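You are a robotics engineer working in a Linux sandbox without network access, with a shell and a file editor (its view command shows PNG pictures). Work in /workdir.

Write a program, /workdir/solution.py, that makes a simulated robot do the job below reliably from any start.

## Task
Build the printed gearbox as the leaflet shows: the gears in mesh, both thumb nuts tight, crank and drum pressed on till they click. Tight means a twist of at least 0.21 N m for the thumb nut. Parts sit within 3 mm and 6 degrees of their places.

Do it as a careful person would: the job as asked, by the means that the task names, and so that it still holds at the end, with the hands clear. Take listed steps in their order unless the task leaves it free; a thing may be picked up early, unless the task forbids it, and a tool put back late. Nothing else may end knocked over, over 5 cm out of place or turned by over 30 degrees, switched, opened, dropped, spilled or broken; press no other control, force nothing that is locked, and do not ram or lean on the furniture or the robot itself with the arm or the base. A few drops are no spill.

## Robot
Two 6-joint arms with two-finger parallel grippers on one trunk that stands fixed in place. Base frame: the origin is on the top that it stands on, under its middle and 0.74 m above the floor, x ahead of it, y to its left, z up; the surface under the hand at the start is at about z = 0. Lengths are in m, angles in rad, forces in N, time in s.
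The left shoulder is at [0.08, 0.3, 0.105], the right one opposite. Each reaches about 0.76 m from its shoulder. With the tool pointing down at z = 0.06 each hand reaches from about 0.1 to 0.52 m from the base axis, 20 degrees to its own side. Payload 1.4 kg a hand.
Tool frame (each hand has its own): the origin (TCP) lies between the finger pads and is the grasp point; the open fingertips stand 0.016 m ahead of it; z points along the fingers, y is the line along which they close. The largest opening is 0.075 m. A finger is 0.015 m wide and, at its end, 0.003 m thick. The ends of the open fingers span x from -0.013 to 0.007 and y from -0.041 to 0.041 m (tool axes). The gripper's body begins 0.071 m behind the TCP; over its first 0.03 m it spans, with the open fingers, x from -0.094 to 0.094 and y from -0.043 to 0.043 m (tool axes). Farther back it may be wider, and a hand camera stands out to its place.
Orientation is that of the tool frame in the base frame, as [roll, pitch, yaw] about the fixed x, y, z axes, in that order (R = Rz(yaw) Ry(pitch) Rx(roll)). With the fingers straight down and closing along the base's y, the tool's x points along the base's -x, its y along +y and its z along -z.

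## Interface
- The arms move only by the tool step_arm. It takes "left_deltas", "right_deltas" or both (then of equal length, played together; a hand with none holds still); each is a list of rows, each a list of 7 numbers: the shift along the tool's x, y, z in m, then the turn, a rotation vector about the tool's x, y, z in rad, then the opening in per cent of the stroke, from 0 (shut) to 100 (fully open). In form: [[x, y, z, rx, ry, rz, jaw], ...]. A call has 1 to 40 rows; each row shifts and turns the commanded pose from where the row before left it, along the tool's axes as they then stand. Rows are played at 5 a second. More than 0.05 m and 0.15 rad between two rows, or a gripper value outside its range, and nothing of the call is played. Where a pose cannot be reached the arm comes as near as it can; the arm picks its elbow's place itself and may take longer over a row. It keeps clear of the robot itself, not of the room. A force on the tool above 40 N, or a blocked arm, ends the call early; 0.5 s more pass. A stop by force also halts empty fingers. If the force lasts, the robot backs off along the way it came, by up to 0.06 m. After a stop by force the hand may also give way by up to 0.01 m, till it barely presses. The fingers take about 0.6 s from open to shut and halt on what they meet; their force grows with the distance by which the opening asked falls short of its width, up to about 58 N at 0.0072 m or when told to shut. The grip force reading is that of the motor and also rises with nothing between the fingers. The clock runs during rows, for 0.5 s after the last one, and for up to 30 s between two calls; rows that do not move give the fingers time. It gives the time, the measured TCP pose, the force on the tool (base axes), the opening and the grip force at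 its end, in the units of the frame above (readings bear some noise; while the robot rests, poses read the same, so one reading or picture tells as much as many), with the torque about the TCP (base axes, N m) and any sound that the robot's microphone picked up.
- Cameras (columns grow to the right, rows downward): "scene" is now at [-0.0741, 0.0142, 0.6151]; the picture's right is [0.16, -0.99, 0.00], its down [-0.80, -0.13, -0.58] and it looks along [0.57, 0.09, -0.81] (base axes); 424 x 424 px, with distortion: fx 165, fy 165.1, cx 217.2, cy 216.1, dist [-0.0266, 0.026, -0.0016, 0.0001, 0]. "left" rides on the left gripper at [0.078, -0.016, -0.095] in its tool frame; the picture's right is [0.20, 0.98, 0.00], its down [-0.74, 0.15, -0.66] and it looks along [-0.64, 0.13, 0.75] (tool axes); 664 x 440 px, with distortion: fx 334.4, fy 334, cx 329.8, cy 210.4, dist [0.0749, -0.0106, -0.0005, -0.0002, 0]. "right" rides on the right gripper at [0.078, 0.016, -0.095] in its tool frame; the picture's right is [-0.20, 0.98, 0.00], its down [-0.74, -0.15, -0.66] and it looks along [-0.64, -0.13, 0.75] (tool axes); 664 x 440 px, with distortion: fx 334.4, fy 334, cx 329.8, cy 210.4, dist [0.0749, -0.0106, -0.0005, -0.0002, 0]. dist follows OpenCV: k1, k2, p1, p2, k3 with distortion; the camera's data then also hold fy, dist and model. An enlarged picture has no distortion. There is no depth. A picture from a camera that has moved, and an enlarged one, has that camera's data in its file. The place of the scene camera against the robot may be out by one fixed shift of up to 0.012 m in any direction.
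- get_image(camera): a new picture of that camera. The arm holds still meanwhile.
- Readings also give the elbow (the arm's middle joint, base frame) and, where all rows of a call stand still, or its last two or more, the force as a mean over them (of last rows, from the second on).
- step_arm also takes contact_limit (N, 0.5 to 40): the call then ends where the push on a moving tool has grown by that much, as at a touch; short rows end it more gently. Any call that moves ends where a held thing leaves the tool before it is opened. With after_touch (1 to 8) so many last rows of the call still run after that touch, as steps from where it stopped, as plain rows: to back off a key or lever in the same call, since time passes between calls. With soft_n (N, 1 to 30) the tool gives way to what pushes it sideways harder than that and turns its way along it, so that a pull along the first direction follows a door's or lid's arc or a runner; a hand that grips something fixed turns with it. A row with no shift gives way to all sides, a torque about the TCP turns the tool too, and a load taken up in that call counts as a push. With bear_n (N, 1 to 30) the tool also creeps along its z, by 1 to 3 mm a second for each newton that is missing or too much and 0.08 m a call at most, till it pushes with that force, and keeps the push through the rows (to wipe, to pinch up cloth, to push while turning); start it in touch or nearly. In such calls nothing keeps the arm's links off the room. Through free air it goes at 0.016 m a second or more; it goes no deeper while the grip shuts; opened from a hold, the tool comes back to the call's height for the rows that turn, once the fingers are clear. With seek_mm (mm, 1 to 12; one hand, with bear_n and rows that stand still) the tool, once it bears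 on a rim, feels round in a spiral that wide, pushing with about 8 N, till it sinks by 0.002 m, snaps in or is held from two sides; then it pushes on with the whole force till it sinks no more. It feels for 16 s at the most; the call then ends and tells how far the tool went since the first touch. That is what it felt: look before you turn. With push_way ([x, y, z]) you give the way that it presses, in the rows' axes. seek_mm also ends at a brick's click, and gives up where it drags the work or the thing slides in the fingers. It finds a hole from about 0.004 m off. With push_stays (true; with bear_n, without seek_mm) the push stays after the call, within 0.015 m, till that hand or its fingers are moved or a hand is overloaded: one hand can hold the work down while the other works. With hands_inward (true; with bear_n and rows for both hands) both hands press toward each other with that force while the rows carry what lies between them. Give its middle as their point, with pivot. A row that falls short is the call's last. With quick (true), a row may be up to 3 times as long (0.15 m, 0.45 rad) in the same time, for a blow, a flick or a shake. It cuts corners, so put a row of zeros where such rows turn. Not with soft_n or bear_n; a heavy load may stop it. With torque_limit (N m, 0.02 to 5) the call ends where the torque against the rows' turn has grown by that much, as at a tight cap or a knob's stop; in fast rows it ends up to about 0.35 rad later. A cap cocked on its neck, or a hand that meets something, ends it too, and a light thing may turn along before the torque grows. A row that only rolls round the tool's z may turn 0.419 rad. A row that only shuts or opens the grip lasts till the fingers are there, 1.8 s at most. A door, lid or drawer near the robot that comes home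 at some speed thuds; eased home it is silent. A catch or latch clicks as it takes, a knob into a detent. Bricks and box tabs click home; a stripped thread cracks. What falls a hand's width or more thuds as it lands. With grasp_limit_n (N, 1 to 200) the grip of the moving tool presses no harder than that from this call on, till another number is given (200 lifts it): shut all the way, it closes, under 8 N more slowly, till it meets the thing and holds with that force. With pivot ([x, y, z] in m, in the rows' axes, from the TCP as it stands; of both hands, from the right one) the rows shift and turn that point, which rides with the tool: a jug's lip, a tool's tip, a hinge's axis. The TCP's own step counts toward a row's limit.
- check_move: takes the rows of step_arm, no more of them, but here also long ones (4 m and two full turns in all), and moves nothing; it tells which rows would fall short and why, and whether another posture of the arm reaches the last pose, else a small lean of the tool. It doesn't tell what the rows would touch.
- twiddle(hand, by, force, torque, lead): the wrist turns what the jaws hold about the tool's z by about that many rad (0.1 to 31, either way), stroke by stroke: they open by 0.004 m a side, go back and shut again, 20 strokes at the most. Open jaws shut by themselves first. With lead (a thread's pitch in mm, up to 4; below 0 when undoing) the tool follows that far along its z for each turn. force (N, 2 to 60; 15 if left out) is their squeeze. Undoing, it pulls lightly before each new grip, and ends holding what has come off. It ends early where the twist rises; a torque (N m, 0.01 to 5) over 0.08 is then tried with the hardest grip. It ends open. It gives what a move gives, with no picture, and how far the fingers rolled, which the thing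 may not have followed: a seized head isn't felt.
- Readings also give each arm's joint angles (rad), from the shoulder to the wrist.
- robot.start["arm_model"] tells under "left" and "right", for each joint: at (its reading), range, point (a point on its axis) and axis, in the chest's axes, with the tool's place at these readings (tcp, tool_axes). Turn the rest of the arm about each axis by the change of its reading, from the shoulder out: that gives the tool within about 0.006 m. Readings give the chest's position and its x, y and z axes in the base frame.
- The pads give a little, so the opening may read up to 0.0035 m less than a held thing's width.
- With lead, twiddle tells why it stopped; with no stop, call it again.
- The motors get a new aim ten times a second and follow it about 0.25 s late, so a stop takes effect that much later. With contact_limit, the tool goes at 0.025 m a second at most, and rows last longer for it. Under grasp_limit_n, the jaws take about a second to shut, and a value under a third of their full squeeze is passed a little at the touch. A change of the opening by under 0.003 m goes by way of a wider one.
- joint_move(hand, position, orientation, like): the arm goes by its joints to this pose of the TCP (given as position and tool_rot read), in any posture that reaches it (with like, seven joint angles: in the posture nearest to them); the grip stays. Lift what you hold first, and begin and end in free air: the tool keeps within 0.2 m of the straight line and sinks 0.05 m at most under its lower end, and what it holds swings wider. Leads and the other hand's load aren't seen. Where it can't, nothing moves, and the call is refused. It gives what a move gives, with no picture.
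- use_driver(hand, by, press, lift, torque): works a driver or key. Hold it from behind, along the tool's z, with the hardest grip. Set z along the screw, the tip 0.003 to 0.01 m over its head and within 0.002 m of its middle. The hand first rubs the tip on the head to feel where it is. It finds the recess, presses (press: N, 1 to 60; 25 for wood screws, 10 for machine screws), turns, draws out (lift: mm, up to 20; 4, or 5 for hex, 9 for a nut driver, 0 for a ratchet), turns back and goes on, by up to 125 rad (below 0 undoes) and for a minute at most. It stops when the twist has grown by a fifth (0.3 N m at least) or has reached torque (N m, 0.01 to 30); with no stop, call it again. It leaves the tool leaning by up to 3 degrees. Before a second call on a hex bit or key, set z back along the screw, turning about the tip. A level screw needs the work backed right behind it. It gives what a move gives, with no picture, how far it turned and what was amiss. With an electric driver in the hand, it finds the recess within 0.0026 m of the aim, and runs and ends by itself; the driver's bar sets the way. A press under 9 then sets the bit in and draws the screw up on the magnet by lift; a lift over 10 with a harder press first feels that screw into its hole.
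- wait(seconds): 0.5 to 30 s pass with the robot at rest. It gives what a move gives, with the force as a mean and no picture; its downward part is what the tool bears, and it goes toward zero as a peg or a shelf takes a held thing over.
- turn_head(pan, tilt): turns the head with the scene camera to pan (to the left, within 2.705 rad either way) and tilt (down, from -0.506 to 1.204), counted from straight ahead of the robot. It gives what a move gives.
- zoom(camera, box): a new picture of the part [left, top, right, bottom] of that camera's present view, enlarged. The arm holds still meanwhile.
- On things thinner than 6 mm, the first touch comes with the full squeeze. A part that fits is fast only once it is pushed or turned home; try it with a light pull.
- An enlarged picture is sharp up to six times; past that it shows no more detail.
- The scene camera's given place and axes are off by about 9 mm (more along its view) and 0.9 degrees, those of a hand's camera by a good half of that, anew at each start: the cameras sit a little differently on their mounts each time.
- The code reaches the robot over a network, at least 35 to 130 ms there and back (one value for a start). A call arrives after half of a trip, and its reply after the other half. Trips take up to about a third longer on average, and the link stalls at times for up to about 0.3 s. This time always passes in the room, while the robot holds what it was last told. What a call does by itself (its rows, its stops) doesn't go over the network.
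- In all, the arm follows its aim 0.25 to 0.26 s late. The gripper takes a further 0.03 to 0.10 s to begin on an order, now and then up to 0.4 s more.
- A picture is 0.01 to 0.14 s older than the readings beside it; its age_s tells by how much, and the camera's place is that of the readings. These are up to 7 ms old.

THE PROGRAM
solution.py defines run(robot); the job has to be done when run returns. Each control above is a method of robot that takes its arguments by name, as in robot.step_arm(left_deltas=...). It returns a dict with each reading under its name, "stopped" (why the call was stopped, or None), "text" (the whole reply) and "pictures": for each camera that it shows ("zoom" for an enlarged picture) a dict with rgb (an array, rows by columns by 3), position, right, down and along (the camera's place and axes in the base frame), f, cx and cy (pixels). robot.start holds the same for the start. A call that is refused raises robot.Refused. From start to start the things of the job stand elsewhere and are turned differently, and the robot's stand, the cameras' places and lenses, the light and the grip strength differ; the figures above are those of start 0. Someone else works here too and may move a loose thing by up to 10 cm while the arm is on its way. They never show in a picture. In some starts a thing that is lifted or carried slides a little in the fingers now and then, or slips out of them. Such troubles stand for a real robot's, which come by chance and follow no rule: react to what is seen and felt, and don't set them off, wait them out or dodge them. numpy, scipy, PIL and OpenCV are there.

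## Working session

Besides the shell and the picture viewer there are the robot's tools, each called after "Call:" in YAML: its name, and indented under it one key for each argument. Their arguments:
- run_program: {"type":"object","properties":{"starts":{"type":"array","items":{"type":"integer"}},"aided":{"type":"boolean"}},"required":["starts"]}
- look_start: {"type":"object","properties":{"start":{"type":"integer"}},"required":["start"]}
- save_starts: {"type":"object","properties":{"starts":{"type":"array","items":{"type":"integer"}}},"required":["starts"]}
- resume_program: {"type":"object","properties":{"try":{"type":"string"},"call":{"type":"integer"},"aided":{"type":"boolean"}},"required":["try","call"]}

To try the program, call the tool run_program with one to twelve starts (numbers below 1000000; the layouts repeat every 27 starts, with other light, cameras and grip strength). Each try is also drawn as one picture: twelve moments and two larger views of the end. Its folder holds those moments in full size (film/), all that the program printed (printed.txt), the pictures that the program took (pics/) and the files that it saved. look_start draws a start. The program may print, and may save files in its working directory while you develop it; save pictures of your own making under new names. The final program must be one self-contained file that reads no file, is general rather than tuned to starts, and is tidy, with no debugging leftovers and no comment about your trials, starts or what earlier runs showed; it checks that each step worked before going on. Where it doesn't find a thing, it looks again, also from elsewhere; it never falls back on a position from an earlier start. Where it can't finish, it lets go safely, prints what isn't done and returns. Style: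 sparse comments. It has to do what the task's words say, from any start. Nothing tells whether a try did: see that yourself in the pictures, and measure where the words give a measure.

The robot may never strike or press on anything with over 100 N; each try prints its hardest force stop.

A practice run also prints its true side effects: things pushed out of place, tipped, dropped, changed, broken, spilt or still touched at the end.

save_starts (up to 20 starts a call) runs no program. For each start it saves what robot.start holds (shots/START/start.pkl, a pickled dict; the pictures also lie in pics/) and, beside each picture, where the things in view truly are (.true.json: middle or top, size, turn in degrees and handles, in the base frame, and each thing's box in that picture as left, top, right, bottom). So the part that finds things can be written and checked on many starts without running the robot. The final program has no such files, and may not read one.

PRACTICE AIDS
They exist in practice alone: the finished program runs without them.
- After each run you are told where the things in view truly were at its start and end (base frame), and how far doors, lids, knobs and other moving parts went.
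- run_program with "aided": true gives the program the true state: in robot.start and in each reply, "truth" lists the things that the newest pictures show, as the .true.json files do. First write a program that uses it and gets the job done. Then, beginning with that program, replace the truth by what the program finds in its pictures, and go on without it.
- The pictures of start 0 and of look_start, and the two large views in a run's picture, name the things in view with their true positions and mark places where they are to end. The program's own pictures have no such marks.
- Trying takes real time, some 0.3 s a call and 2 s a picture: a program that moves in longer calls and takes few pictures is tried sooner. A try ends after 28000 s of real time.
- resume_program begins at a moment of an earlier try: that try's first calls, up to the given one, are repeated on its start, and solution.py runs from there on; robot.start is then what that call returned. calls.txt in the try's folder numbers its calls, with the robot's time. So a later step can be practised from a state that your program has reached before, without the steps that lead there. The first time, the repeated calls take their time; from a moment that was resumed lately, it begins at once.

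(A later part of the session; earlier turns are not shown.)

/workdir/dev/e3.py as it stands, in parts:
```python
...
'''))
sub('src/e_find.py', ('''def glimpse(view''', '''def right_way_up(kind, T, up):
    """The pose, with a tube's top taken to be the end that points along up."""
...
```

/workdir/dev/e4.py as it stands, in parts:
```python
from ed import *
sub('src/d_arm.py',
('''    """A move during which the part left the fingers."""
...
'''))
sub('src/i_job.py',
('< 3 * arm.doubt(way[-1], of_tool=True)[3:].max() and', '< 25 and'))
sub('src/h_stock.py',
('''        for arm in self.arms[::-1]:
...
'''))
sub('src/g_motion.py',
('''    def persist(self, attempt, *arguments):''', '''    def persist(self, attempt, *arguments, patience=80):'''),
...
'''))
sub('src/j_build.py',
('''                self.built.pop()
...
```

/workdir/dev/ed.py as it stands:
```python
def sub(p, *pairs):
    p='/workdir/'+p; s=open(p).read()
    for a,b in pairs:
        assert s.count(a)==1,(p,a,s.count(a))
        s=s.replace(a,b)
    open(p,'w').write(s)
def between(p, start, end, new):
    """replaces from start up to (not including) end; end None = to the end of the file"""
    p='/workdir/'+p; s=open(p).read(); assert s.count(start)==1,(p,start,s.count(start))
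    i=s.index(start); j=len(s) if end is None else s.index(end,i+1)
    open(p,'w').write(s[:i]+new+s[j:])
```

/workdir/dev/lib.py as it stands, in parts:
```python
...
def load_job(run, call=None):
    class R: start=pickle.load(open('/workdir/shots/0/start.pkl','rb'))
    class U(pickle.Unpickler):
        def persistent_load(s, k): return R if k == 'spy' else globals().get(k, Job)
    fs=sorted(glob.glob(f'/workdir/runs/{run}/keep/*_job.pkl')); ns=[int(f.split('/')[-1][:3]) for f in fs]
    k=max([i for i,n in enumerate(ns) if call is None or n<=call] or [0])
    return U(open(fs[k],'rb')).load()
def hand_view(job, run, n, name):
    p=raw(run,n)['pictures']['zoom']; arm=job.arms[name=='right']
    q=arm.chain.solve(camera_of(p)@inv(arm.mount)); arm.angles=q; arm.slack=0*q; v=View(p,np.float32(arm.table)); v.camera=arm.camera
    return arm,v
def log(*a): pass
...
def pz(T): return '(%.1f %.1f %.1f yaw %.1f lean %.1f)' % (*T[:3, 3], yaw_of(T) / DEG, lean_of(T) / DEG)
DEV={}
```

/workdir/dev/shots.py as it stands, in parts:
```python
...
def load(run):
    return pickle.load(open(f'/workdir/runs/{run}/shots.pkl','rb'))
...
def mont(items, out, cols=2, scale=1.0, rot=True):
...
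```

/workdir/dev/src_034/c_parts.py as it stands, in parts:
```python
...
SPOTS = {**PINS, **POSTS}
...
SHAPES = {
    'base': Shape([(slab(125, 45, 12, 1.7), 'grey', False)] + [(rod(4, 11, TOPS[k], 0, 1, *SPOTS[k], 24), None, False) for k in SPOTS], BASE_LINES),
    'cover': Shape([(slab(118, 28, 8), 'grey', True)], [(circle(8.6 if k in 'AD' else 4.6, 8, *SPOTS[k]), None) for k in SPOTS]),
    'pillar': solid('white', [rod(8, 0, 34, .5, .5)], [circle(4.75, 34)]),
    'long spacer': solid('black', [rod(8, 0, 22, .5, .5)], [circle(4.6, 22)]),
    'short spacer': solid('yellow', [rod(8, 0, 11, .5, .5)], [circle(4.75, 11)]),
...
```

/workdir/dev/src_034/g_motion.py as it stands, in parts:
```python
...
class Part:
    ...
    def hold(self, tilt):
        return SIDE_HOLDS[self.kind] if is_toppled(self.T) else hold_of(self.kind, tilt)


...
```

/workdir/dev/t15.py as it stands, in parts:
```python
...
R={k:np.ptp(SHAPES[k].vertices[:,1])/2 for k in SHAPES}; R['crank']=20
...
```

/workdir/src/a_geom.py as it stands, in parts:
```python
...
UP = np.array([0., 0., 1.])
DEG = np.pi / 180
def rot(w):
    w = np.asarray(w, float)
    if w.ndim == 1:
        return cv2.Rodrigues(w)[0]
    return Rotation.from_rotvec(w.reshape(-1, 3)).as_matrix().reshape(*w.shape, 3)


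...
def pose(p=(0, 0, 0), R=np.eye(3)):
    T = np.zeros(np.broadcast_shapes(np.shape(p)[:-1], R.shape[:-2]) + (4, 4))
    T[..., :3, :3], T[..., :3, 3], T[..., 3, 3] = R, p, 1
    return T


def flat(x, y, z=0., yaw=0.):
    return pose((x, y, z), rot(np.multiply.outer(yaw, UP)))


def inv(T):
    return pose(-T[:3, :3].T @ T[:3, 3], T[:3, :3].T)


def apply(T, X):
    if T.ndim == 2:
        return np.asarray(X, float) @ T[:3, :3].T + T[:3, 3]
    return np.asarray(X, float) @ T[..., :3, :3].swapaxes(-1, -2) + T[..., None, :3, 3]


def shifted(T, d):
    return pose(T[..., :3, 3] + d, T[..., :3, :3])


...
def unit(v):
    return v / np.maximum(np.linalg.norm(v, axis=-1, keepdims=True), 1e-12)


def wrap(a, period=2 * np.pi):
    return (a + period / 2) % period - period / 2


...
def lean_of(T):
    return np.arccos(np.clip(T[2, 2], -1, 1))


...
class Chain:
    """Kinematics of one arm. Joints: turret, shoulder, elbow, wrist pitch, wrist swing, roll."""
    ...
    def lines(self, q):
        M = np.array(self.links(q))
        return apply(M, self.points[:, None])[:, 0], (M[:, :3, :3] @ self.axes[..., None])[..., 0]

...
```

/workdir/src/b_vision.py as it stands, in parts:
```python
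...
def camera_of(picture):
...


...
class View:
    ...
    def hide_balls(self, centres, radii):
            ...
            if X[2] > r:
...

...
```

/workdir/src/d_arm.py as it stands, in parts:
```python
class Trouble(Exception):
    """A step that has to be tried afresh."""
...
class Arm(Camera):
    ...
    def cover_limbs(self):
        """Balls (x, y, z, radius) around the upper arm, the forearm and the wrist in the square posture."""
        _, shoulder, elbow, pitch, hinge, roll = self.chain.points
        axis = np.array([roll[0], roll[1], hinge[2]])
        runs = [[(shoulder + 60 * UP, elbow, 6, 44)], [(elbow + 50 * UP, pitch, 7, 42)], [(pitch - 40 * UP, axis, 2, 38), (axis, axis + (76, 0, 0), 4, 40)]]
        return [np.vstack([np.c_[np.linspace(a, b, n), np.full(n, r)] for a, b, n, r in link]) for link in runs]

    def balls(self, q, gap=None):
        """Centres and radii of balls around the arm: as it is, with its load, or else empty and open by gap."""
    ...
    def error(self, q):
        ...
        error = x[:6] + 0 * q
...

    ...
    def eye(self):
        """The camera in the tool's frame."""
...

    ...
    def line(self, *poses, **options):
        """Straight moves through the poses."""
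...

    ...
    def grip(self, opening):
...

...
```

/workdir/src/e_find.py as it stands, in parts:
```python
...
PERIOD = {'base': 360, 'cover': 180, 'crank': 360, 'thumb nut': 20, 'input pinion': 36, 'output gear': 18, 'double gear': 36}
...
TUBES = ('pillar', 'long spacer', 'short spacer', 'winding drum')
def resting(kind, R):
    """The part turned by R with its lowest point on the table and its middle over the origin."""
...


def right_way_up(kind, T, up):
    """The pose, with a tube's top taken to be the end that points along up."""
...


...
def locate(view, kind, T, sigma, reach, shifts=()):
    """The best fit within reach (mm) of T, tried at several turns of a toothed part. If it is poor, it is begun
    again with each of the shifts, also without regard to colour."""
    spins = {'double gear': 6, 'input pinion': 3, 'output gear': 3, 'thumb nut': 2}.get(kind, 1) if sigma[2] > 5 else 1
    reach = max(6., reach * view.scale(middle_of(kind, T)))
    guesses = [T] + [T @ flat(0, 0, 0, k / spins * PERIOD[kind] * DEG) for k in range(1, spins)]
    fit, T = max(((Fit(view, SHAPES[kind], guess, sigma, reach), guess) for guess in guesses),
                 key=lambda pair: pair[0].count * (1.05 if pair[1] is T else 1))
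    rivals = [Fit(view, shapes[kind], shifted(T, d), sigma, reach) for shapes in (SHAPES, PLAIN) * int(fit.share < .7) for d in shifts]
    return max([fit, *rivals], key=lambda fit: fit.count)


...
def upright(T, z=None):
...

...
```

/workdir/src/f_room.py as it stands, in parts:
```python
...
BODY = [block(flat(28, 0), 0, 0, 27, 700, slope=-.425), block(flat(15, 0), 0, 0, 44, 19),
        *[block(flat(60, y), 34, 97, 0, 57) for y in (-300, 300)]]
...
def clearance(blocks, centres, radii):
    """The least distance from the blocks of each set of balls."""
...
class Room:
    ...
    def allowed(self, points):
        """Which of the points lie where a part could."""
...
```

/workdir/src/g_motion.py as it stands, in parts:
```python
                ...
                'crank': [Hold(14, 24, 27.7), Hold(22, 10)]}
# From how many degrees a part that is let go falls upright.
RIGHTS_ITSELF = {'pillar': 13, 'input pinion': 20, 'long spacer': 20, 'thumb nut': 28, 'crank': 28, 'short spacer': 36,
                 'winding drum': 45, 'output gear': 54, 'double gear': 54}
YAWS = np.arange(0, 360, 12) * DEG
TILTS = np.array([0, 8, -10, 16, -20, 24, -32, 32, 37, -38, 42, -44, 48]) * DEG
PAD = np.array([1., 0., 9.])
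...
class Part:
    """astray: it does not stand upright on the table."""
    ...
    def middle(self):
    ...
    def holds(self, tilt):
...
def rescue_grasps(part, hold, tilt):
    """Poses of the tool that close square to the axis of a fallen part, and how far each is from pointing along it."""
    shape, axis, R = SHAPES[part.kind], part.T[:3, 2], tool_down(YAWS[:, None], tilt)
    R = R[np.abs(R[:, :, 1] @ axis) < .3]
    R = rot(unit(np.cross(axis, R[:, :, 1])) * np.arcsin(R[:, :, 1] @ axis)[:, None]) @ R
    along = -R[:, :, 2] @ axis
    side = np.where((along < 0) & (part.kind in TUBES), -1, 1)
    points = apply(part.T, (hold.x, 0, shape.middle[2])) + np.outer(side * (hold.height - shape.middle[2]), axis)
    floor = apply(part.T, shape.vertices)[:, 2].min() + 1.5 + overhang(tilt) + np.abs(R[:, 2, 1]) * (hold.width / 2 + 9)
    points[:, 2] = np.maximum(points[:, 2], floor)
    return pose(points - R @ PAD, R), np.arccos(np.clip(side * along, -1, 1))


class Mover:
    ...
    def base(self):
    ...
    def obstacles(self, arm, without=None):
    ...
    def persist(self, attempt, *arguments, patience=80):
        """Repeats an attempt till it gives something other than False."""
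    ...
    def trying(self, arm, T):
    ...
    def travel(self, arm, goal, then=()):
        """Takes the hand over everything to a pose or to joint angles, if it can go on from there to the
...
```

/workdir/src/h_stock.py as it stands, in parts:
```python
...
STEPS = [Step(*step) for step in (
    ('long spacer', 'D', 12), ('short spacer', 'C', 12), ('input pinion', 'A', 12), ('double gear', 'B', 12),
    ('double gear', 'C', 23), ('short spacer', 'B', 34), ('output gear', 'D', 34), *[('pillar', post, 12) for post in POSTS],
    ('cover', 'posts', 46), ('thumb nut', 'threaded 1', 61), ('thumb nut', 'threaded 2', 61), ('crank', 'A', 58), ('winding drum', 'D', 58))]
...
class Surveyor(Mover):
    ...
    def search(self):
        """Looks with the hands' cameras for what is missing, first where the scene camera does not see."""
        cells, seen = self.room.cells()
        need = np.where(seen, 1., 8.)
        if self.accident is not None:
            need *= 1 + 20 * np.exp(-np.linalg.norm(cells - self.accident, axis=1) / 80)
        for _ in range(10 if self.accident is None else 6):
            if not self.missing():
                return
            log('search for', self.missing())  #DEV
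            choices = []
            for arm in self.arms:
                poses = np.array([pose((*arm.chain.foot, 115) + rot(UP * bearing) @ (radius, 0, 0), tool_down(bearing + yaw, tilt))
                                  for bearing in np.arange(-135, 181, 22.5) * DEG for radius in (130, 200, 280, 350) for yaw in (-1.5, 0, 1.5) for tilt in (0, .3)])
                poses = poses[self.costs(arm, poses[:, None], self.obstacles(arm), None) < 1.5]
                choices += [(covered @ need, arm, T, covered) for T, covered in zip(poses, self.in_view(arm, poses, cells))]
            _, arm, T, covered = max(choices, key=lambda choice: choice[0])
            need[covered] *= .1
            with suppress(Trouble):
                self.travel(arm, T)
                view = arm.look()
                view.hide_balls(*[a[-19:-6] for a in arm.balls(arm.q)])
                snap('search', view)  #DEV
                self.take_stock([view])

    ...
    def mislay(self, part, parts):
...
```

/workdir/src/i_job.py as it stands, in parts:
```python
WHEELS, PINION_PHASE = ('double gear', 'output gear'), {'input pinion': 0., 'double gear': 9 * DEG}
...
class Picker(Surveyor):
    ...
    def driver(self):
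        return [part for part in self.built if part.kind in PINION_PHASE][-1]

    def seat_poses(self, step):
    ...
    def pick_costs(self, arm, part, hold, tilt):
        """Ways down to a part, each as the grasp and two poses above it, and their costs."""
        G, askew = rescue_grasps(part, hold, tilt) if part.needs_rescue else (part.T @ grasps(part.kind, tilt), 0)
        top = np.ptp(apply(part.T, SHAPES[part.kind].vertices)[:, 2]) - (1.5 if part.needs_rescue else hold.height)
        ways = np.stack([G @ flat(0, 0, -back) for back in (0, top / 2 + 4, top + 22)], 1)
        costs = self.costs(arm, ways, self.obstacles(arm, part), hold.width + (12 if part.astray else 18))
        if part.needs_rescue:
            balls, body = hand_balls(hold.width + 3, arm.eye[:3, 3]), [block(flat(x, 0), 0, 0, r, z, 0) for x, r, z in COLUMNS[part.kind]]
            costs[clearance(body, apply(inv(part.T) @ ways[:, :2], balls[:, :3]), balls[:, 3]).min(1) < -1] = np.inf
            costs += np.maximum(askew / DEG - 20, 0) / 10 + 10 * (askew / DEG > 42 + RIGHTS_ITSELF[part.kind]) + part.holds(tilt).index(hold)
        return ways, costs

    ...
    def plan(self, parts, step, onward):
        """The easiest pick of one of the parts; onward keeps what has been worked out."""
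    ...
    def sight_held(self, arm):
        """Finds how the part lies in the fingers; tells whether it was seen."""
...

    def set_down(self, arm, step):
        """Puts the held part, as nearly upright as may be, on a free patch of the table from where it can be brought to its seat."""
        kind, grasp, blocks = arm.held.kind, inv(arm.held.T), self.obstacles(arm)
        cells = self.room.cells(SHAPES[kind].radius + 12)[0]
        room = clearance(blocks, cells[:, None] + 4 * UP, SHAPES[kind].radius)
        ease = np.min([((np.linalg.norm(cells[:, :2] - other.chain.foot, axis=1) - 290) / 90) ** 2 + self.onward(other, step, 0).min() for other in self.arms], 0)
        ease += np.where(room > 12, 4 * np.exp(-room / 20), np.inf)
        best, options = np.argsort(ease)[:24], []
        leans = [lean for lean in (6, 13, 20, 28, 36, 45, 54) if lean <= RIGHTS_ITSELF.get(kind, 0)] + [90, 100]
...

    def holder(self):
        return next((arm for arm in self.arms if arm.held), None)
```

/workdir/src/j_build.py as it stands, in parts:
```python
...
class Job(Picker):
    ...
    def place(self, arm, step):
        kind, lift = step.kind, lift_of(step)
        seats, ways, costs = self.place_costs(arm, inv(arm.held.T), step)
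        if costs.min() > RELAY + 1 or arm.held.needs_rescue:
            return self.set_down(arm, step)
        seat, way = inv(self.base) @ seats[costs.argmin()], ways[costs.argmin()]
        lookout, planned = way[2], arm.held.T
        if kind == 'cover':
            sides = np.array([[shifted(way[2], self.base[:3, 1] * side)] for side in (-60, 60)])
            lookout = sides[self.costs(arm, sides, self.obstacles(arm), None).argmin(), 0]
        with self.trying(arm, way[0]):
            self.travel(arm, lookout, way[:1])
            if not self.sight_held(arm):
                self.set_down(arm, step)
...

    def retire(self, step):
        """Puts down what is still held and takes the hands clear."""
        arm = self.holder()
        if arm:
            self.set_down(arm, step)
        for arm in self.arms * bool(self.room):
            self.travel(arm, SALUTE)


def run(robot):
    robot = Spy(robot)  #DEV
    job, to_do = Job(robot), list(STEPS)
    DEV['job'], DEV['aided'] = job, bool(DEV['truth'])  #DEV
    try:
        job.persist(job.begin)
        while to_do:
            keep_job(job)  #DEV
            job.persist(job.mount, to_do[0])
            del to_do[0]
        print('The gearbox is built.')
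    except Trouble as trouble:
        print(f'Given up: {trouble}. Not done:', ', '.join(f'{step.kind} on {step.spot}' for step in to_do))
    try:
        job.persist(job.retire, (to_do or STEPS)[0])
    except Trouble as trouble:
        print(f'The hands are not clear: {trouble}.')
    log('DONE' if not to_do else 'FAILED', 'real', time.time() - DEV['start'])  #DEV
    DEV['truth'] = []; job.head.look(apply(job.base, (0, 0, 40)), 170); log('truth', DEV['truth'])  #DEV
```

```bash
cd /workdir && cat dev/lg.sh dev/t19.py; grep -n "force\b\|N " runs/035_start4/log.txt | grep "<" | cut -c1-420; grep -n "SET DOWN\|RESULT\|LOST\|RECOVERED" runs/035_start*/log.txt | cut -c1-220
```

```text
#!/bin/bash
# lg.sh run_start from to [width]
awk -F'[][ ]' "\$2>=$2 && \$2<=$3" /workdir/runs/$1/log.txt | grep -v -e ' travel' -e '  base' -e 'grasp miss' -e joint_move -e '  stock' ${X:+-e "$X"} | sed 's/; the commanded pose is now the measured one//; s/array//g' | awk '{k=$0; sub(/^\[[^]]*\]/,"",k); if (k!=p) print; p=k}' | cut -c1-${4:-170}
from lib import *
ims=[]
def draw(im,cam,p,arm,q,S,k):
    K=np.array([[p['f'],0,p['cx']],[0,p.get('fy',p['f']),p['cy']],[0,0,1]])
    def px(X): return (cv2.projectPoints(apply(inv(cam),X).reshape(-1,1,3),np.zeros(3),np.zeros(3),K,np.array(p.get('dist',np.zeros(5)),float))[0][:,0]+.5)*k*S
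    pts,axes=arm.chain.lines(q); im=cv2.resize((255*(im/255.)**.6).astype(np.uint8),None,fx=S,fy=S,interpolation=cv2.INTER_CUBIC)
    c,ax=pts[2],axes[2]; a=unit(np.cross(ax,UP)); b=np.cross(ax,a); t=np.arange(40)*2*np.pi/40
    for s,col in ((-50,(255,0,0)),(50,(0,255,0))):
        P=px(c+s*ax+35*(np.outer(np.cos(t),a)+np.outer(np.sin(t),b))); cv2.polylines(im,[P.astype(np.int32)],True,col,1)
    M=arm.chain.links(q)[2]; e=arm.chain.points[2]
    for dz,dx in ((60,0),(60,60)):
        cv2.polylines(im,[px(apply(M,np.array([e+(dx,-50,dz),e+(dx,50,dz)]))).astype(np.int32)],False,(255,255,0),1)
    P=px(c[None])[0]; return cv2.getRectSubPix(im,(400,400),tuple(map(float,P))), ax
job=load_job('035_start4',188)
arm,v=hand_view(job,'035_start4',156,'left')
st=pickle.load(open('/workdir/shots/4/start.pkl','rb')); p=st['pictures']['scene']; cam=camera_of(p)@job.head.slip
im=cv2.imread('/workdir/runs/035_start4/film/09_287s.png')[:,120:520,::-1].copy()
o,ax=draw(im,cam,p,arm,arm.q,4,400/424); ims.append(('287',o))
for arm in job.arms:
    q=np.array(st[arm.name+'_joint angles'])[Chain.USED]; o,ax=draw(p['rgb'],cam,p,arm,q+arm.error(q),4,1); ims.append((arm.name+' start',o)); print(ax)
q=np.array(job.arms[0].angles)
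arm,v=hand_view(job,'035_start4',198,'left'); im=cv2.imread('/workdir/runs/035_start4/film/11_397s.png')[:,120:520,::-1].copy()
o,ax=draw(im,cam,p,arm,arm.q,4,400/424); ims.append(('397',o))
mont(ims,'/workdir/pics/a.png',4,.9)
98:[157 292s]    < step_arm {} stopped in row 9 (left hand): the force on the tool passed its limit at 60 N (the readings are from after the stop); the commanded pose is now the measured one 
114:[192 382s]    < step_arm {} stopped in row 15 (left hand): the arm was blocked (forearm on something outside); the commanded pose is now the measured one the left forearm leant on something, up to 118 N / hardest press of base, trunk or arm so far: 117 N
runs/035_start0/log.txt:59:[82 140s] RECOVERED long spacer
runs/035_start0/log.txt:60:[82 140s] SET DOWN long spacer (200.0 60.0 0.0 yaw 0.0 lean 0.0) cost 1.60 tool tilt 7.75
runs/035_start0/log.txt:100:[109 183s] SET DOWN input pinion (360.0 340.0 0.0 yaw -24.0 lean 0.0) cost 2.81 tool tilt 38.30
runs/035_start0/log.txt:146:[152 246s] LOST input pinion there is no free way no truth
runs/035_start0/log.txt:185:[205 352s] LOST output gear there is no room for the output gear truth [227. 329.  17.] err [ 85.6 -95.5 -17. ] yaw -158.0 tilt 0
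runs/035_start0/log.txt:201:[205 352s] RESULT ['long spacer OK', 'input pinion FAILED there is no free way', 'output gear FAILED there is no room for the output gear']
runs/035_start4/log.txt:55:[79 142s] SET DOWN crank (151.9 109.0 0.0 yaw -48.0 lean 0.0) cost 2.03 tool tilt 15.35
runs/035_start4/log.txt:67:[98 167s] RECOVERED crank
runs/035_start4/log.txt:68:[98 167s] SET DOWN crank (156.3 111.5 0.0 yaw -72.0 lean 0.0) cost 2.05 tool tilt 15.75
runs/035_start4/log.txt:95:[152 270s] SET DOWN double gear (91.3 66.4 28.4 yaw -132.0 lean 100.0) cost 26.47 tool tilt 43.06
runs/035_start4/log.txt:100:[157 292s] SET DOWN double gear (110.6 62.3 28.4 yaw 81.0 lean 100.0) cost 26.36 tool tilt 42.95
runs/035_start4/log.txt:133:[202 397s] LOST double gear there is no room for the double gear truth [62. 49. 42.] err [ 38.   11.  -15.5] yaw -75.0 tilt 151
runs/035_start4/log.txt:149:[202 397s] RESULT ['crank OK', 'double gear FAILED there is no room for the double gear']
```

```bash
cd /workdir && sed -n 92,116p runs/035_start4/log.txt | cut -c1-260; ls runs/035_start4/film; grep -n "^15[2-8]\b\|^19[0-3]\b" runs/035_start4/calls.txt | cut -c1-200
```

```text
[146 260s]   sight double gear score 0.88 share 0.69 moved [-0.3 -0.5  0. ] (360.7 184.5 17.1 yaw -36.1 lean 178.9) truth [351. 190.  11.] err [ 9.5 -5.5 -4.9] yaw 172.0 tilt 180
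[150 267s]   grasp miss [-0.9 -0.   0.1]
[151 268s]   gap 53.10 of 54
[152 270s] SET DOWN double gear (91.3 66.4 28.4 yaw -132.0 lean 100.0) cost 26.47 tool tilt 43.06
[153 270s]   travel left stops 3 lack 9.48
[156 287s]   held double gear share 0.64 n 211 support 0.46 moved [ 0.1 -0.  35.8 -0.4 -0.5 -0.4] lean 100.70 truth [98. 65. 55.] err [ 3.2 -4.1  6. ] yaw 54.0 tilt 100
[157 292s]    < step_arm {} stopped in row 9 (left hand): the force on the tool passed its limit at 60 N (the readings are from after the stop); the commanded pose is now the measured one 
[157 292s] TROUBLE Stopped('stopped in row 9 (left hand): the force on the tool passed its limit at 60 N (the readings are from after the stop); the commanded pose is now the measured one') 
[157 292s] SET DOWN double gear (110.6 62.3 28.4 yaw 81.0 lean 100.0) cost 26.36 tool tilt 42.95
[159 297s]   travel left stops 3 lack 0.00
[162 308s]   held double gear share 0.50 n 166 support 0.28 moved [0.2 0.1 0.2 0.3 0.1 0.2] lean 100.58 truth [92. 61. 58.] err [7.5 0.6 0.9] yaw -77.0 tilt 101
[167 316s]   travel left stops 2 lack 0.00
[169 321s]   travel right stops 2 lack 0.00
[180 322s] INSPECT double gear [68.5 48.1 11. ] truth [58. 49. 11.] err [10.5 -0.9  0. ] yaw -75.0 tilt 180
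[181 322s]   travel right stops 2 lack 0.00
[183 347s]   patches [(0.6, array([-5.2,  1.1,  0. ]))]
[185 347s]   travel right stops 3 lack 0.00
[187 354s]   patches [(0.5, array([-4.4,  3.7,  0. ]))]
[188 354s]   any double gear 0.81 [0.8, 0.87] (64.2 52.0 23.5 yaw 77.8 lean 179.9) rivals [(0.44, 8), (0.55, 2), (0.81, 179), (0.8, 179), (0.68, 0), (0.72, 0), (0.5, 3), (0.57, 2), (0.81, 179), (0.72, 0), (0.81, 179), (0.38, 0)] truth [58. 49. 11.] err [6.2 3.
[188 354s] STEP double gear B left cost 28.16 tilt 37.00 (54, 9, 0.0) (64.2 52.0 23.5 yaw 77.8 lean 179.9) ASTRAY
[189 354s]   travel right stops 2 lack 0.00
[191 378s]   travel left stops 2 lack 0.00
[192 382s]    < step_arm {} stopped in row 15 (left hand): the arm was blocked (forearm on something outside); the commanded pose is now the measured one the left forearm leant on something, up to 118 N / hardest press of base, trunk or arm so far: 117 N
[192 382s] TROUBLE Stopped('stopped in row 15 (left hand): the arm was blocked (forearm on something outside); the commanded pose is now the measured one') 
[192 382s] STEP double gear B left cost 29.28 tilt 32.00 (54, 9, 0.0) (64.2 52.0 23.5 yaw 77.8 lean 179.9) ASTRAY
00_0s.png
01_19s.png
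02_40s.png
03_71s.png
04_102s.png
05_126s.png
06_150s.png
07_179s.png
08_228s.png
09_287s.png
10_342s.png
11_397s.png
152:152 269.6 s step_arm
153:153 275.1 s check_move
154:154 283.8 s step_arm
155:155 287.4 s step_arm
156:156 287.5 s zoom
157:157 291.6 s step_arm
158:158 296.8 s joint_move
190:190 378.0 s step_arm
191:191 378.3 s check_move
192:192 381.8 s step_arm
193:193 384.0 s joint_move
```

```bash
cd /workdir
for d in runs/0{17,18,19,2,30,31,32,34}*_start*; do [ -f $d/log.txt ] || continue; awk -v d=$d '/ STEP /{n++; s=$0} /left the tool/ && /</ {print d, "pick#" n, substr(s,1,60), "|", substr($0,1,80)}' $d/log.txt; done | sed 's/runs\///; s/< step_arm {} stopped in//' | cut -c1-170; ls runs | grep -c "^03[024]"; cat runs/034_start30/printed.txt | tail -5; ls runs/034_start30
```

```text
027_start7 pick#  | [524 814s]     row 4 (left hand): the held thing left th
030_start13 pick#3 [75 130s] STEP input pinion A left cost 3.48 tilt -20.00 (-2 | [85 150s]     row 16 (left hand): the held thing left th
034_start30 pick#8 [204 302s] STEP output gear D left cost 1.05 tilt 0.00 (392. | [216 322s]     row 12 (left hand): the held thing left t
034_start30 pick#17 [581 1078s] STEP crank A left cost 1.99 tilt 0.00 (498.2 299 | [595 1096s]     row 8 (left hand): the held thing left t
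034_start41 pick#16 [375 533s] STEP thumb nut threaded 1 right cost 0.54 tilt 0. | [388 552s]     row 9 (right hand): the held thing left t
034_start41 pick#19 [548 875s] STEP thumb nut threaded 2 right cost 14.43 tilt 2 | [560 916s]     row 10 (right hand): the held thing left 
26
Given up: the crank is not where it was. Not done: crank on A, winding drum on D
calls.txt
film
film.png
keep
log.txt
pics
printed.txt
raw
snap
solution.py
```

```bash
cd /workdir/dev && cat > e5.py <<'EOF'
from ed import *
sub('src/d_arm.py', ("""        runs = [[(shoulder + 60 * UP, elbow, 6, 44)], [(elbow + 50 * UP, pitch, 7, 42)], [(pitch - 40 * UP, axis, 2, 38), (axis, axis + (76, 0, 0), 4, 40)]]
""", """        housing = [(elbow + (0, -30, z), elbow + (0, 30, z), 2, 48) for z in (0, 55)]
        runs = [[(shoulder + 60 * UP, elbow, 6, 44)], [*housing, (elbow + 50 * UP, pitch, 7, 42)],
                [(pitch - 40 * UP, axis, 2, 38), (axis, axis + (76, 0, 0), 4, 40)]]
"""))
sub('src/h_stock.py', ("view.hide_balls(*[a[-19:-6] for a in arm.balls(arm.q)])", "view.hide_balls(*[a[-sum(map(len, arm.limbs)):-len(arm.limbs[-1])] for a in arm.balls(arm.q)])"))
sub('src/e_find.py', ("T @ flat(0, 0, 0, k / spins * PERIOD[kind] * DEG) for k", "T @ flat(0, 0, 0, wrap(k / spins, 1) * PERIOD[kind] * DEG) for k"))
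EOF
python3 e5.py; cat > t19.py <<'EOF'
from lib import *
ims=[]
def draw(im,cam,p,arm,q,S,k):
    K=np.array([[p['f'],0,p['cx']],[0,p.get('fy',p['f']),p['cy']],[0,0,1]])
    def px(X): return (cv2.projectPoints(apply(inv(cam),X).reshape(-1,1,3),np.zeros(3),np.zeros(3),K,np.array(p.get('dist',np.zeros(5)),float))[0][:,0]+.5)*k*S
    im=cv2.resize((255*(im/255.)**.6).astype(np.uint8),None,fx=S,fy=S,interpolation=cv2.INTER_CUBIC)
    arm.limbs=arm.cover_limbs(); arm.held=None; C,R=arm.balls(q,75); m=np.zeros(im.shape[:2],np.uint8); t=np.arange(30)*2*np.pi/30
    for c,r in zip(C,R):
        if r<10: continue
        d=unit(c-cam[:3,3]); a=unit(np.cross(d,UP)); b=np.cross(d,a); cv2.fillConvexPoly(m,px(c+r*(np.outer(np.cos(t),a)+np.outer(np.sin(t),b))).astype(np.int32),1)
    cv2.drawContours(im,cv2.findContours(m,cv2.RETR_LIST,cv2.CHAIN_APPROX_NONE)[0],-1,(255,0,0),1)
    P=px(arm.chain.lines(q)[0][2:4].mean(0)[None])[0]; return cv2.getRectSubPix(im,(520,520),tuple(map(float,P)))
job=load_job('035_start4',188)
arm,v=hand_view(job,'035_start4',156,'left')
st=pickle.load(open('/workdir/shots/4/start.pkl','rb')); p=st['pictures']['scene']; cam=camera_of(p)@job.head.slip
im=cv2.imread('/workdir/runs/035_start4/film/09_287s.png')[:,120:520,::-1].copy()
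ims.append(('287',draw(im,cam,p,arm,arm.q,3,400/424)))
for arm in job.arms:
    q=np.array(st[arm.name+'_joint angles'])[Chain.USED]; ims.append((arm.name+' start',draw(p['rgb'],cam,p,arm,q+arm.error(q),3,1)))
mont(ims,'/workdir/pics/a.png',3,.9)
EOF
python3 t19.py
```

```text
(no output)
```

View /workdir/pics/a.png

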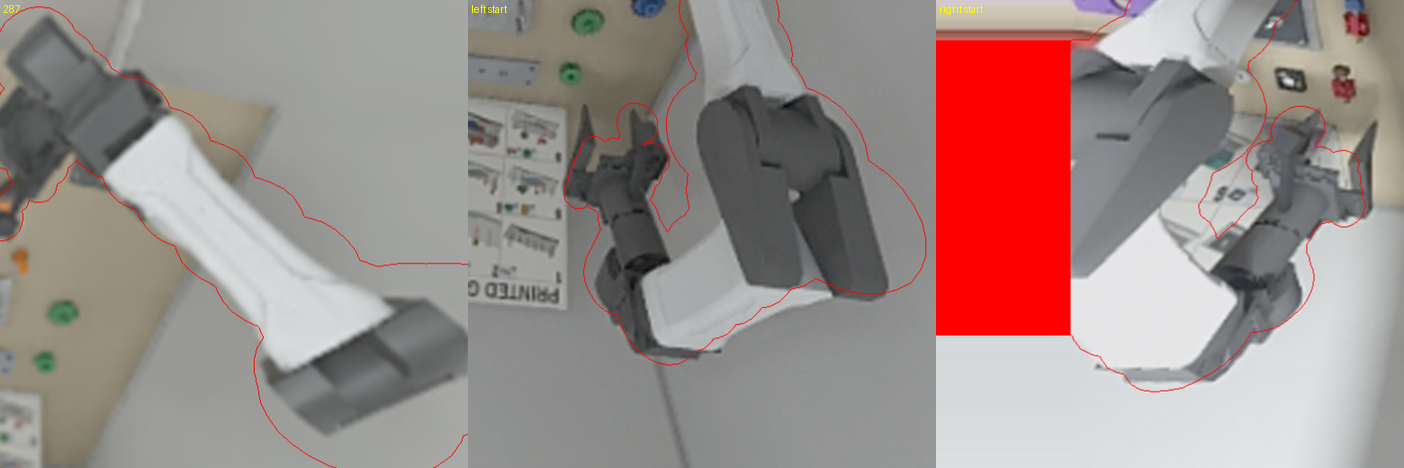

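```bash
cd /workdir/dev && cat > e5.py <<'EOF'
from ed import *
sub('src/d_arm.py', ("""        housing = [(elbow + (0, -30, z), elbow + (0, 30, z), 2, 48) for z in (0, 55)]
""", """        housing = [(elbow + (x, -y, z), elbow + (x, y, z), 2, r) for x, y, z, r in ((0, 30, 0, 48), (0, 32, 68, 50), (45, 18, 64, 44))]
"""))
between('src/g_motion.py', "# From how many degrees a part that is let go falls upright.", "YAWS =", '''# For a part that is let go: up to which lean it falls upright, up to which on its side, and the leans of its other rests.
FALLS = {'pillar': (13, 180, 90), 'long spacer': (20, 180, 90), 'short spacer': (40, 180, 90), 'winding drum': (50, 180, 90),
         'input pinion': (22, 180, 101), 'crank': (28, 180, 90), 'thumb nut': (58, 103, 90, 180),
         'output gear': (70, 88, 90, 135), 'double gear': (70, 88, 90, 180), 'cover': (10, 10, 0, 0)}
''')
sub('src/g_motion.py', ("37, -38, 42, -44, 48]) * DEG", "37, -38, 42, -44, 48, 55]) * DEG"),
 ('''    """Poses of the tool that close square to the axis of a fallen part, and how far each is from pointing along it."""''',
  '''    """Poses of the tool that close square to the axis of a fallen part, and the tool's tilt that would stand it upright in each."""'''),
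 ("""    along = -R[:, :, 2] @ axis
    side = np.where((along < 0) & (part.kind in TUBES), -1, 1)
""", """    side = np.where((R[:, :, 2] @ axis > 0) & (part.kind in TUBES), -1, 1)
"""),
 ("np.arccos(np.clip(side * along, -1, 1))", "np.arctan2(-side * (R[:, :, 0] @ axis), -side * (R[:, :, 2] @ axis))"))
sub('src/i_job.py', ("G, askew = rescue_grasps", "G, righting = rescue_grasps"),
 ("""            costs += np.maximum(askew / DEG - 20, 0) / 10 + 10 * (askew / DEG > 42 + RIGHTS_ITSELF[part.kind]) + part.holds(tilt).index(hold)
""", """            lean = np.maximum(np.maximum(righting / DEG - 53, -38 - righting / DEG), 0)
            costs += np.abs(righting) * 2 + lean / 10 + 8 * np.searchsorted(FALLS[part.kind][:2], lean) + part.holds(tilt).index(hold)
"""))
between('src/i_job.py', "    def set_down(self, arm, step):", "    def holder(self):", '''    def rests(self, arm, step):
        """Ways to leave the held part on the table, the best first: cost, how it will lie, and the tool's poses there and above."""
        kind, grasp, blocks = arm.held.kind, inv(arm.held.T), self.obstacles(arm)
        cells = self.room.cells(SHAPES[kind].radius + 12)[0][::3]
        room, aside = (clearance(things, cells[:, None] + 4 * UP, SHAPES[kind].radius) for things in (blocks, BODY + self.room.walls))
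        ease = np.min([((np.linalg.norm(cells[:, :2] - other.chain.foot, axis=1) - 290) / 90) ** 2 + self.onward(other, step, 0).min() for other in self.arms], 0)
        ease += np.where(room > 12, 4 * np.exp(-room / 20) + 20 * np.exp(-aside / 25), np.inf)
        places = flat(0, 0, 0, YAWS[::2])[None] + pose(cells[np.argsort(ease)[:60], None]) - np.eye(4)
        options, askew = [], lean_of(-grasp) / DEG
        for lean in [0] + [lean for lean in (6, 13, 20, 28, 38, 48, 58, 70, 85, 95, 103, 120, 140, 160) if 37 < askew > lean]:
            fall = np.searchsorted(FALLS[kind][:2], lean)
            if len(options) < 8 or lean / 5 + 10 * fall < options[7][0]:
                dropped, lying = (resting(kind, rot(unit(np.cross(UP, grasp[:3, 2])) * angle * DEG)) for angle in (lean, FALLS[kind][1 + fall] * bool(fall)))
                ways = np.stack([shifted(places @ dropped @ grasp, UP * lift) for lift in (0, 35)], 2)
                costs = self.costs(arm, ways.reshape(-1, 2, 4, 4), blocks, arm.gap + 10).reshape(ways.shape[:2]) + np.sort(ease)[:60, None] + lean / 5 + 10 * fall
                options += [(cost.min(), Part(kind, place[cost.argmin()] @ lying, astray=bool(fall)), way[cost.argmin()], dropped)
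                            for cost, place, way in zip(costs, places, ways) if cost.min() < np.inf]
                options.sort(key=lambda option: option[0])
        return options[:12]

    def set_down(self, arm):
        """Puts the held part, as nearly upright as may be, on a free patch of the table from where it can be brought to its seat."""
        kind, onward = arm.held.kind, {}
        step = next(step for step in STEPS[len(self.built):] if step.kind == kind)
        options = self.rests(arm, step)
        if not options:
            raise Trouble(f'there is no room for the {kind}')
        cost, part, way, _ = min(options, key=lambda option: option[0] + min(self.plan([option[1]], step, onward).cost, 40))
        planned = way[0] @ arm.held.T
        log('SET DOWN', kind, pz(planned), 'cost', float(cost), 'tool tilt', lean_of(-way[0]) / DEG, 'will lie', pz(part.T))  #DEV
        with self.trying(arm, way[0]):
            self.travel(arm, way[1], way[:1])
            self.sight_held(arm)
            T = way[0] @ arm.held.T
            T = pose(T[:3, 3], rot(np.clip(np.cross(T[:3, 2], planned[:3, 2]), -.15, .15)) @ T[:3, :3])
            goal = shifted(T, -UP * apply(T, SHAPES[kind].vertices)[:, 2].min()) @ inv(arm.held.T)
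            arm.line(shifted(goal, UP * 8), speed=10)
            arm.line(shifted(goal, UP * -3), speed=6, free=False)
        self.loose.append(part)
        if lean_of(planned) > 25 * DEG:
            self.mislay(part, self.loose)
        arm.grip(arm.gap + 20)
        arm.line(shifted(arm.T, UP * 3) @ flat(0, 0, -35), speed=15, free=False)

''')
sub('src/i_job.py', ("""        return [part for part in self.built if part.kind in PINION_PHASE][-1]
""", """        return [Part('input pinion', np.eye(4)), *[part for part in self.built if part.kind in PINION_PHASE]][-1]
"""), (", way[cost.argmin()], dropped)", ", way[cost.argmin()])"), ("cost, part, way, _ =", "cost, part, way ="))
sub('src/j_build.py', ("return self.set_down(arm, step)", "return self.set_down(arm)"), ("""                self.set_down(arm, step)
                raise""", """                self.set_down(arm)
                raise"""), ("""    def retire(self, step):""", """    def retire(self):"""), ("""            self.set_down(arm, step)
        for""", """            self.set_down(arm)
        for"""), ("job.persist(job.retire, (to_do or STEPS)[0])", "job.persist(job.retire)"))
EOF
python3 e5.py; cat t16.py; cat t15.py
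```

```text
from lib import *
job=load_job('034_start30',100); job.accident=np.array([300,100,0.]); job.barren=[]
for a in job.arms: a.width=0
for p in job.loose+job.built: p.astray=False
t=time.time()
for kind,lean,z in (('crank',90,0),('pillar',90,0),('output gear',138,0),('double gear',180,0),('thumb nut',47,0),('input pinion',100,0),('winding drum',17,0)):
    step=next(s for s in STEPS if s.kind==kind)
    for xy,h in (((330,-120),0),(apply(job.base,(0,28,0))[:2],12)):
        R=rot((lean*DEG,0,0))
        part=Part(kind,flat(*xy,h,.4)@resting(kind,R),astray=True); job.loose.append(part)
        p=job.plan([part],step,{}); job.loose.remove(part)
        print(kind,lean,h,'cost %.1f'%p.cost,p.arm and (p.arm.name,p.hold[:3],round(p.tilt/DEG),'askew',round(np.arccos(-p.way[0][:3,2]@part.T[:3,2])/DEG)),'%.1fs'%(time.time()-t)); t=time.time()
for a in job.arms:
    c,T=job.vantage(a,apply(job.base,(0,28,20)),[]); print(c,pz(T),time.time()-t)
for k in ('pillar','crank','thumb nut'): print(k,len(orientations(k)))
# offline feasibility of hard picks on random layouts: t15.py seed count
from lib import *
seed,count=map(int,sys.argv[1:3]); rng=np.random.default_rng(seed)
runs=['030_start%d'%s for s in (0,2,3,4,6,9,10,11)]+['032_start%d'%s for s in (1,5,8,13)]
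LEFT=('double gear','output gear','input pinion','crank','winding drum')
R={k:np.ptp(SHAPES[k].vertices[:,1])/2 for k in SHAPES}; R['crank']=20
out=[]
for n in range(count):
    run=runs[rng.integers(12)]; job=load_job(run,0); job.fallen=set(); job.shunned=[]; job.built=[]
    for arm in job.arms: arm.held=None
    cover=[p for p in job.loose if p.kind=='cover']; job.loose=list(cover); b=job.base[:2,3]
    for kind in [s.kind for s in STEPS if s.kind!='cover']:
        while True:
            p=b+(rng.uniform((-225,100),(190,400)) if kind in LEFT else rng.uniform((-265,-385),(295,60)))
            if kind in LEFT and rng.random()<.3: p[1]=b[1]+rng.uniform(300,400)
            T=flat(*p,0,rng.uniform(0,6.3)); m=middle_of(kind,T)*(1,1,0)+UP; c=lambda B: clearance(B,m[None,None],0)[0]
            if c(job.room.walls[:2])+5<max(42,R[kind]+16) or c(job.room.walls[2:])+5<R[kind]+16 or p[1]<-260 or p[0]<-30 or p[0]>620: continue
            if c(BODY[1:])<R[kind]+14 or c(blocks_of('base',job.base)+sum([blocks_of(q.kind,q.T) for q in job.loose],[]))<R[kind]+24: continue
            break
        job.loose.append(Part(kind,T))
    for step in STEPS:
        parts=[p for p in job.loose if p.kind==step.kind]
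        hard=lambda p: min(clearance(job.room.walls,p.T[None,None,:3,3]+UP,0)[0]-70,clearance(BODY,p.T[None,None,:3,3]+UP,0)[0]-60)
        p=max(parts,key=hard)
        if hard(p)<0 and step.kind!='cover':
            t=time.time(); best=job.plan([p],step,{}); t=time.time()-t
            loose=job.loose; free=best[0]
            if best[0]>12: job.loose=[p]; free=job.plan([p],step,{})[0]; job.loose=loose
            w=[clearance([W],p.T[None,None,:3,3]+UP,0)[0]+5 for W in job.room.walls]
            out.append((best[0],free))
            if best[0]>12: print(run,step.kind,pz(p.T),'walls',np.round(w),'body %.0f'%clearance(BODY,p.T[None,None,:3,3]+UP,0)[0],'cost %.1f free %.1f'%(best[0],free),'tilt',round(best[3]/DEG) if len(best)>1 else '', '%.1fs'%t,flush=True)
        job.loose.remove(p); job.built.append(Part(step.kind,flat(*SPOTS.get(step.spot,(0,0)),step.height),step.spot))
out=np.array(out); print('layouts',count,'hard picks',len(out),'inf',np.isinf(out).sum(0),'>25',(out>25).sum(0),'>15',(out>15).sum(0))
```

```bash
cd /workdir/dev && cat > e5.py <<'EOF'
from ed import *
sub('src/i_job.py', ("if 37 < askew > lean]", "if askew > max(lean, 37)]"),
 ("rot(unit(np.cross(UP, grasp[:3, 2])) * angle * DEG)", "rot(pivot * angle * DEG)"),
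 ("""        options, askew = [], lean_of(-grasp) / DEG
""", """        options, askew = [], lean_of(-grasp) / DEG
        pivot = unit(grasp[:3, 1] * (1, 1, 0)) * np.copysign(1, np.cross(UP, grasp[:3, 2]) @ grasp[:3, 1])
"""))
EOF
python3 e5.py; cat > t20.py <<'EOF'
# offline chains of rescue: t20.py seed count
from lib import *
seed,count=map(int,sys.argv[1:3]); rng=np.random.default_rng(seed)
runs=['034_start%d'%s for s in (29,30,32,34,38,39,41,42)]
CASES=[('crank',90),('crank',150),('pillar',90),('output gear',135),('double gear',180),('double gear',90),('thumb nut',180),('thumb nut',90),('input pinion',101),('winding drum',90),('short spacer',90),('long spacer',90)]
for n in range(count):
    kind,lean=CASES[n%len(CASES)]; run=runs[rng.integers(8)]; job=load_job(run,0); job.accident=None; job.barren=[]; job.shunned=[]
    for a in job.arms: a.width=0; a.held=None; a.limbs=a.cover_limbs()
    for p in job.loose: p.astray=False
    step=next(s for s in STEPS if s.kind==kind)
    for s in STEPS[:STEPS.index(step)]:
        job.loose.remove(next(p for p in job.loose if p.kind==s.kind)); job.built.append(Part(s.kind,flat(*SPOTS.get(s.spot,(0,0)),s.height),s.spot))
    old=next(p for p in job.loose if p.kind==kind); job.loose.remove(old)
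    while True:
        k=rng.random(); xy=(old.middle*k+(1-k)*job.base[:3,3])[:2]+rng.normal(0,25,2)
        T=flat(*xy,0,rng.uniform(0,6.3))@resting(kind,rot((lean*DEG,0,0))@rot(UP*(rng.choice([0,np.pi]) if lean==90 else np.pi/2)))
        if clearance(job.obstacles(job.arms[0]),apply(T,SHAPES[kind].vertices)[None],0)[0]>0 and job.room.allowed(T[None,:3,3])[0]: break
    part=Part(kind,T,astray=True); out=[]; t=time.time()
    for stage in range(4):
        job.loose.append(part); p=job.plan([part],step,{}); job.loose.remove(part)
        if not p.arm: out.append('NO PICK'); break
        arm=p.arm; out.append('pick %s c%.0f t%d'%(arm.name[0],p.cost,round(p.tilt/DEG)))
        if not part.astray: break
        arm.held=Part(kind,right_way_up(kind,inv(p.way[0])@part.T,-UP),astray=True); arm.gap=p.hold.width
        o=job.rests(arm,step); ow={}
        if not o: out.append('NO ROOM'); break
        c,part,way=min(o,key=lambda o:o[0]+min(job.plan([o[1]],step,ow).cost,40))
        out.append('down c%.0f lean %d t%d (%d,%d)'%(c,lean_of(way[0]@arm.held.T)/DEG+.5,lean_of(-way[0])/DEG,*part.middle[:2])); arm.held=None
    print(run[4:],kind,lean,np.round(xy),' | '.join(out),'%.0fs'%(time.time()-t),flush=True)
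EOF
(python3 t20.py 1 24 > /tmp/a.txt 2>&1 &) ; python3 t20.py 2 12; sleep 100; cat /tmp/a.txt
```

```text
start41 crank 90 [330. 290.] pick l c10 t-20 | down c9 lean 28 t41 (160,-60) | pick r c1 t0 6s
start34 crank 90 [289. 201.] pick l c9 t-32 | down c7 lean 13 t45 (140,60) | pick l c1 t0 7s
start32 crank 150 [289. 358.] pick l c26 t-32 | down c30 lean 85 t33 (160,20) | pick r c8 t48 | down c6 lean 6 t36 (180,-40) | pick l c1 t0 17s
start39 pillar 90 [ 312. -125.] pick r c12 t42 | down c8 lean 13 t35 (340,-240) | pick r c2 t16 4s
start38 output gear 135 [257. 323.] pick l c17 t32 | down c18 lean 70 t33 (140,60) | pick r c1 t8 5sTraceback (most recent call last):
  File "/workdir/dev/t20.py", line 12, in <module>
    job.loose.remove(next(p for p in job.loose if p.kind==s.kind)); job.built.append(Part(s.kind,flat(*SPOTS.get(s.spot,(0,0)),s.height),s.spot))
                     ~~~~^^^^^^^^^^^^^^^^^^^^^^^^^^^^^^^^^^^^^^^^
StopIteration
```

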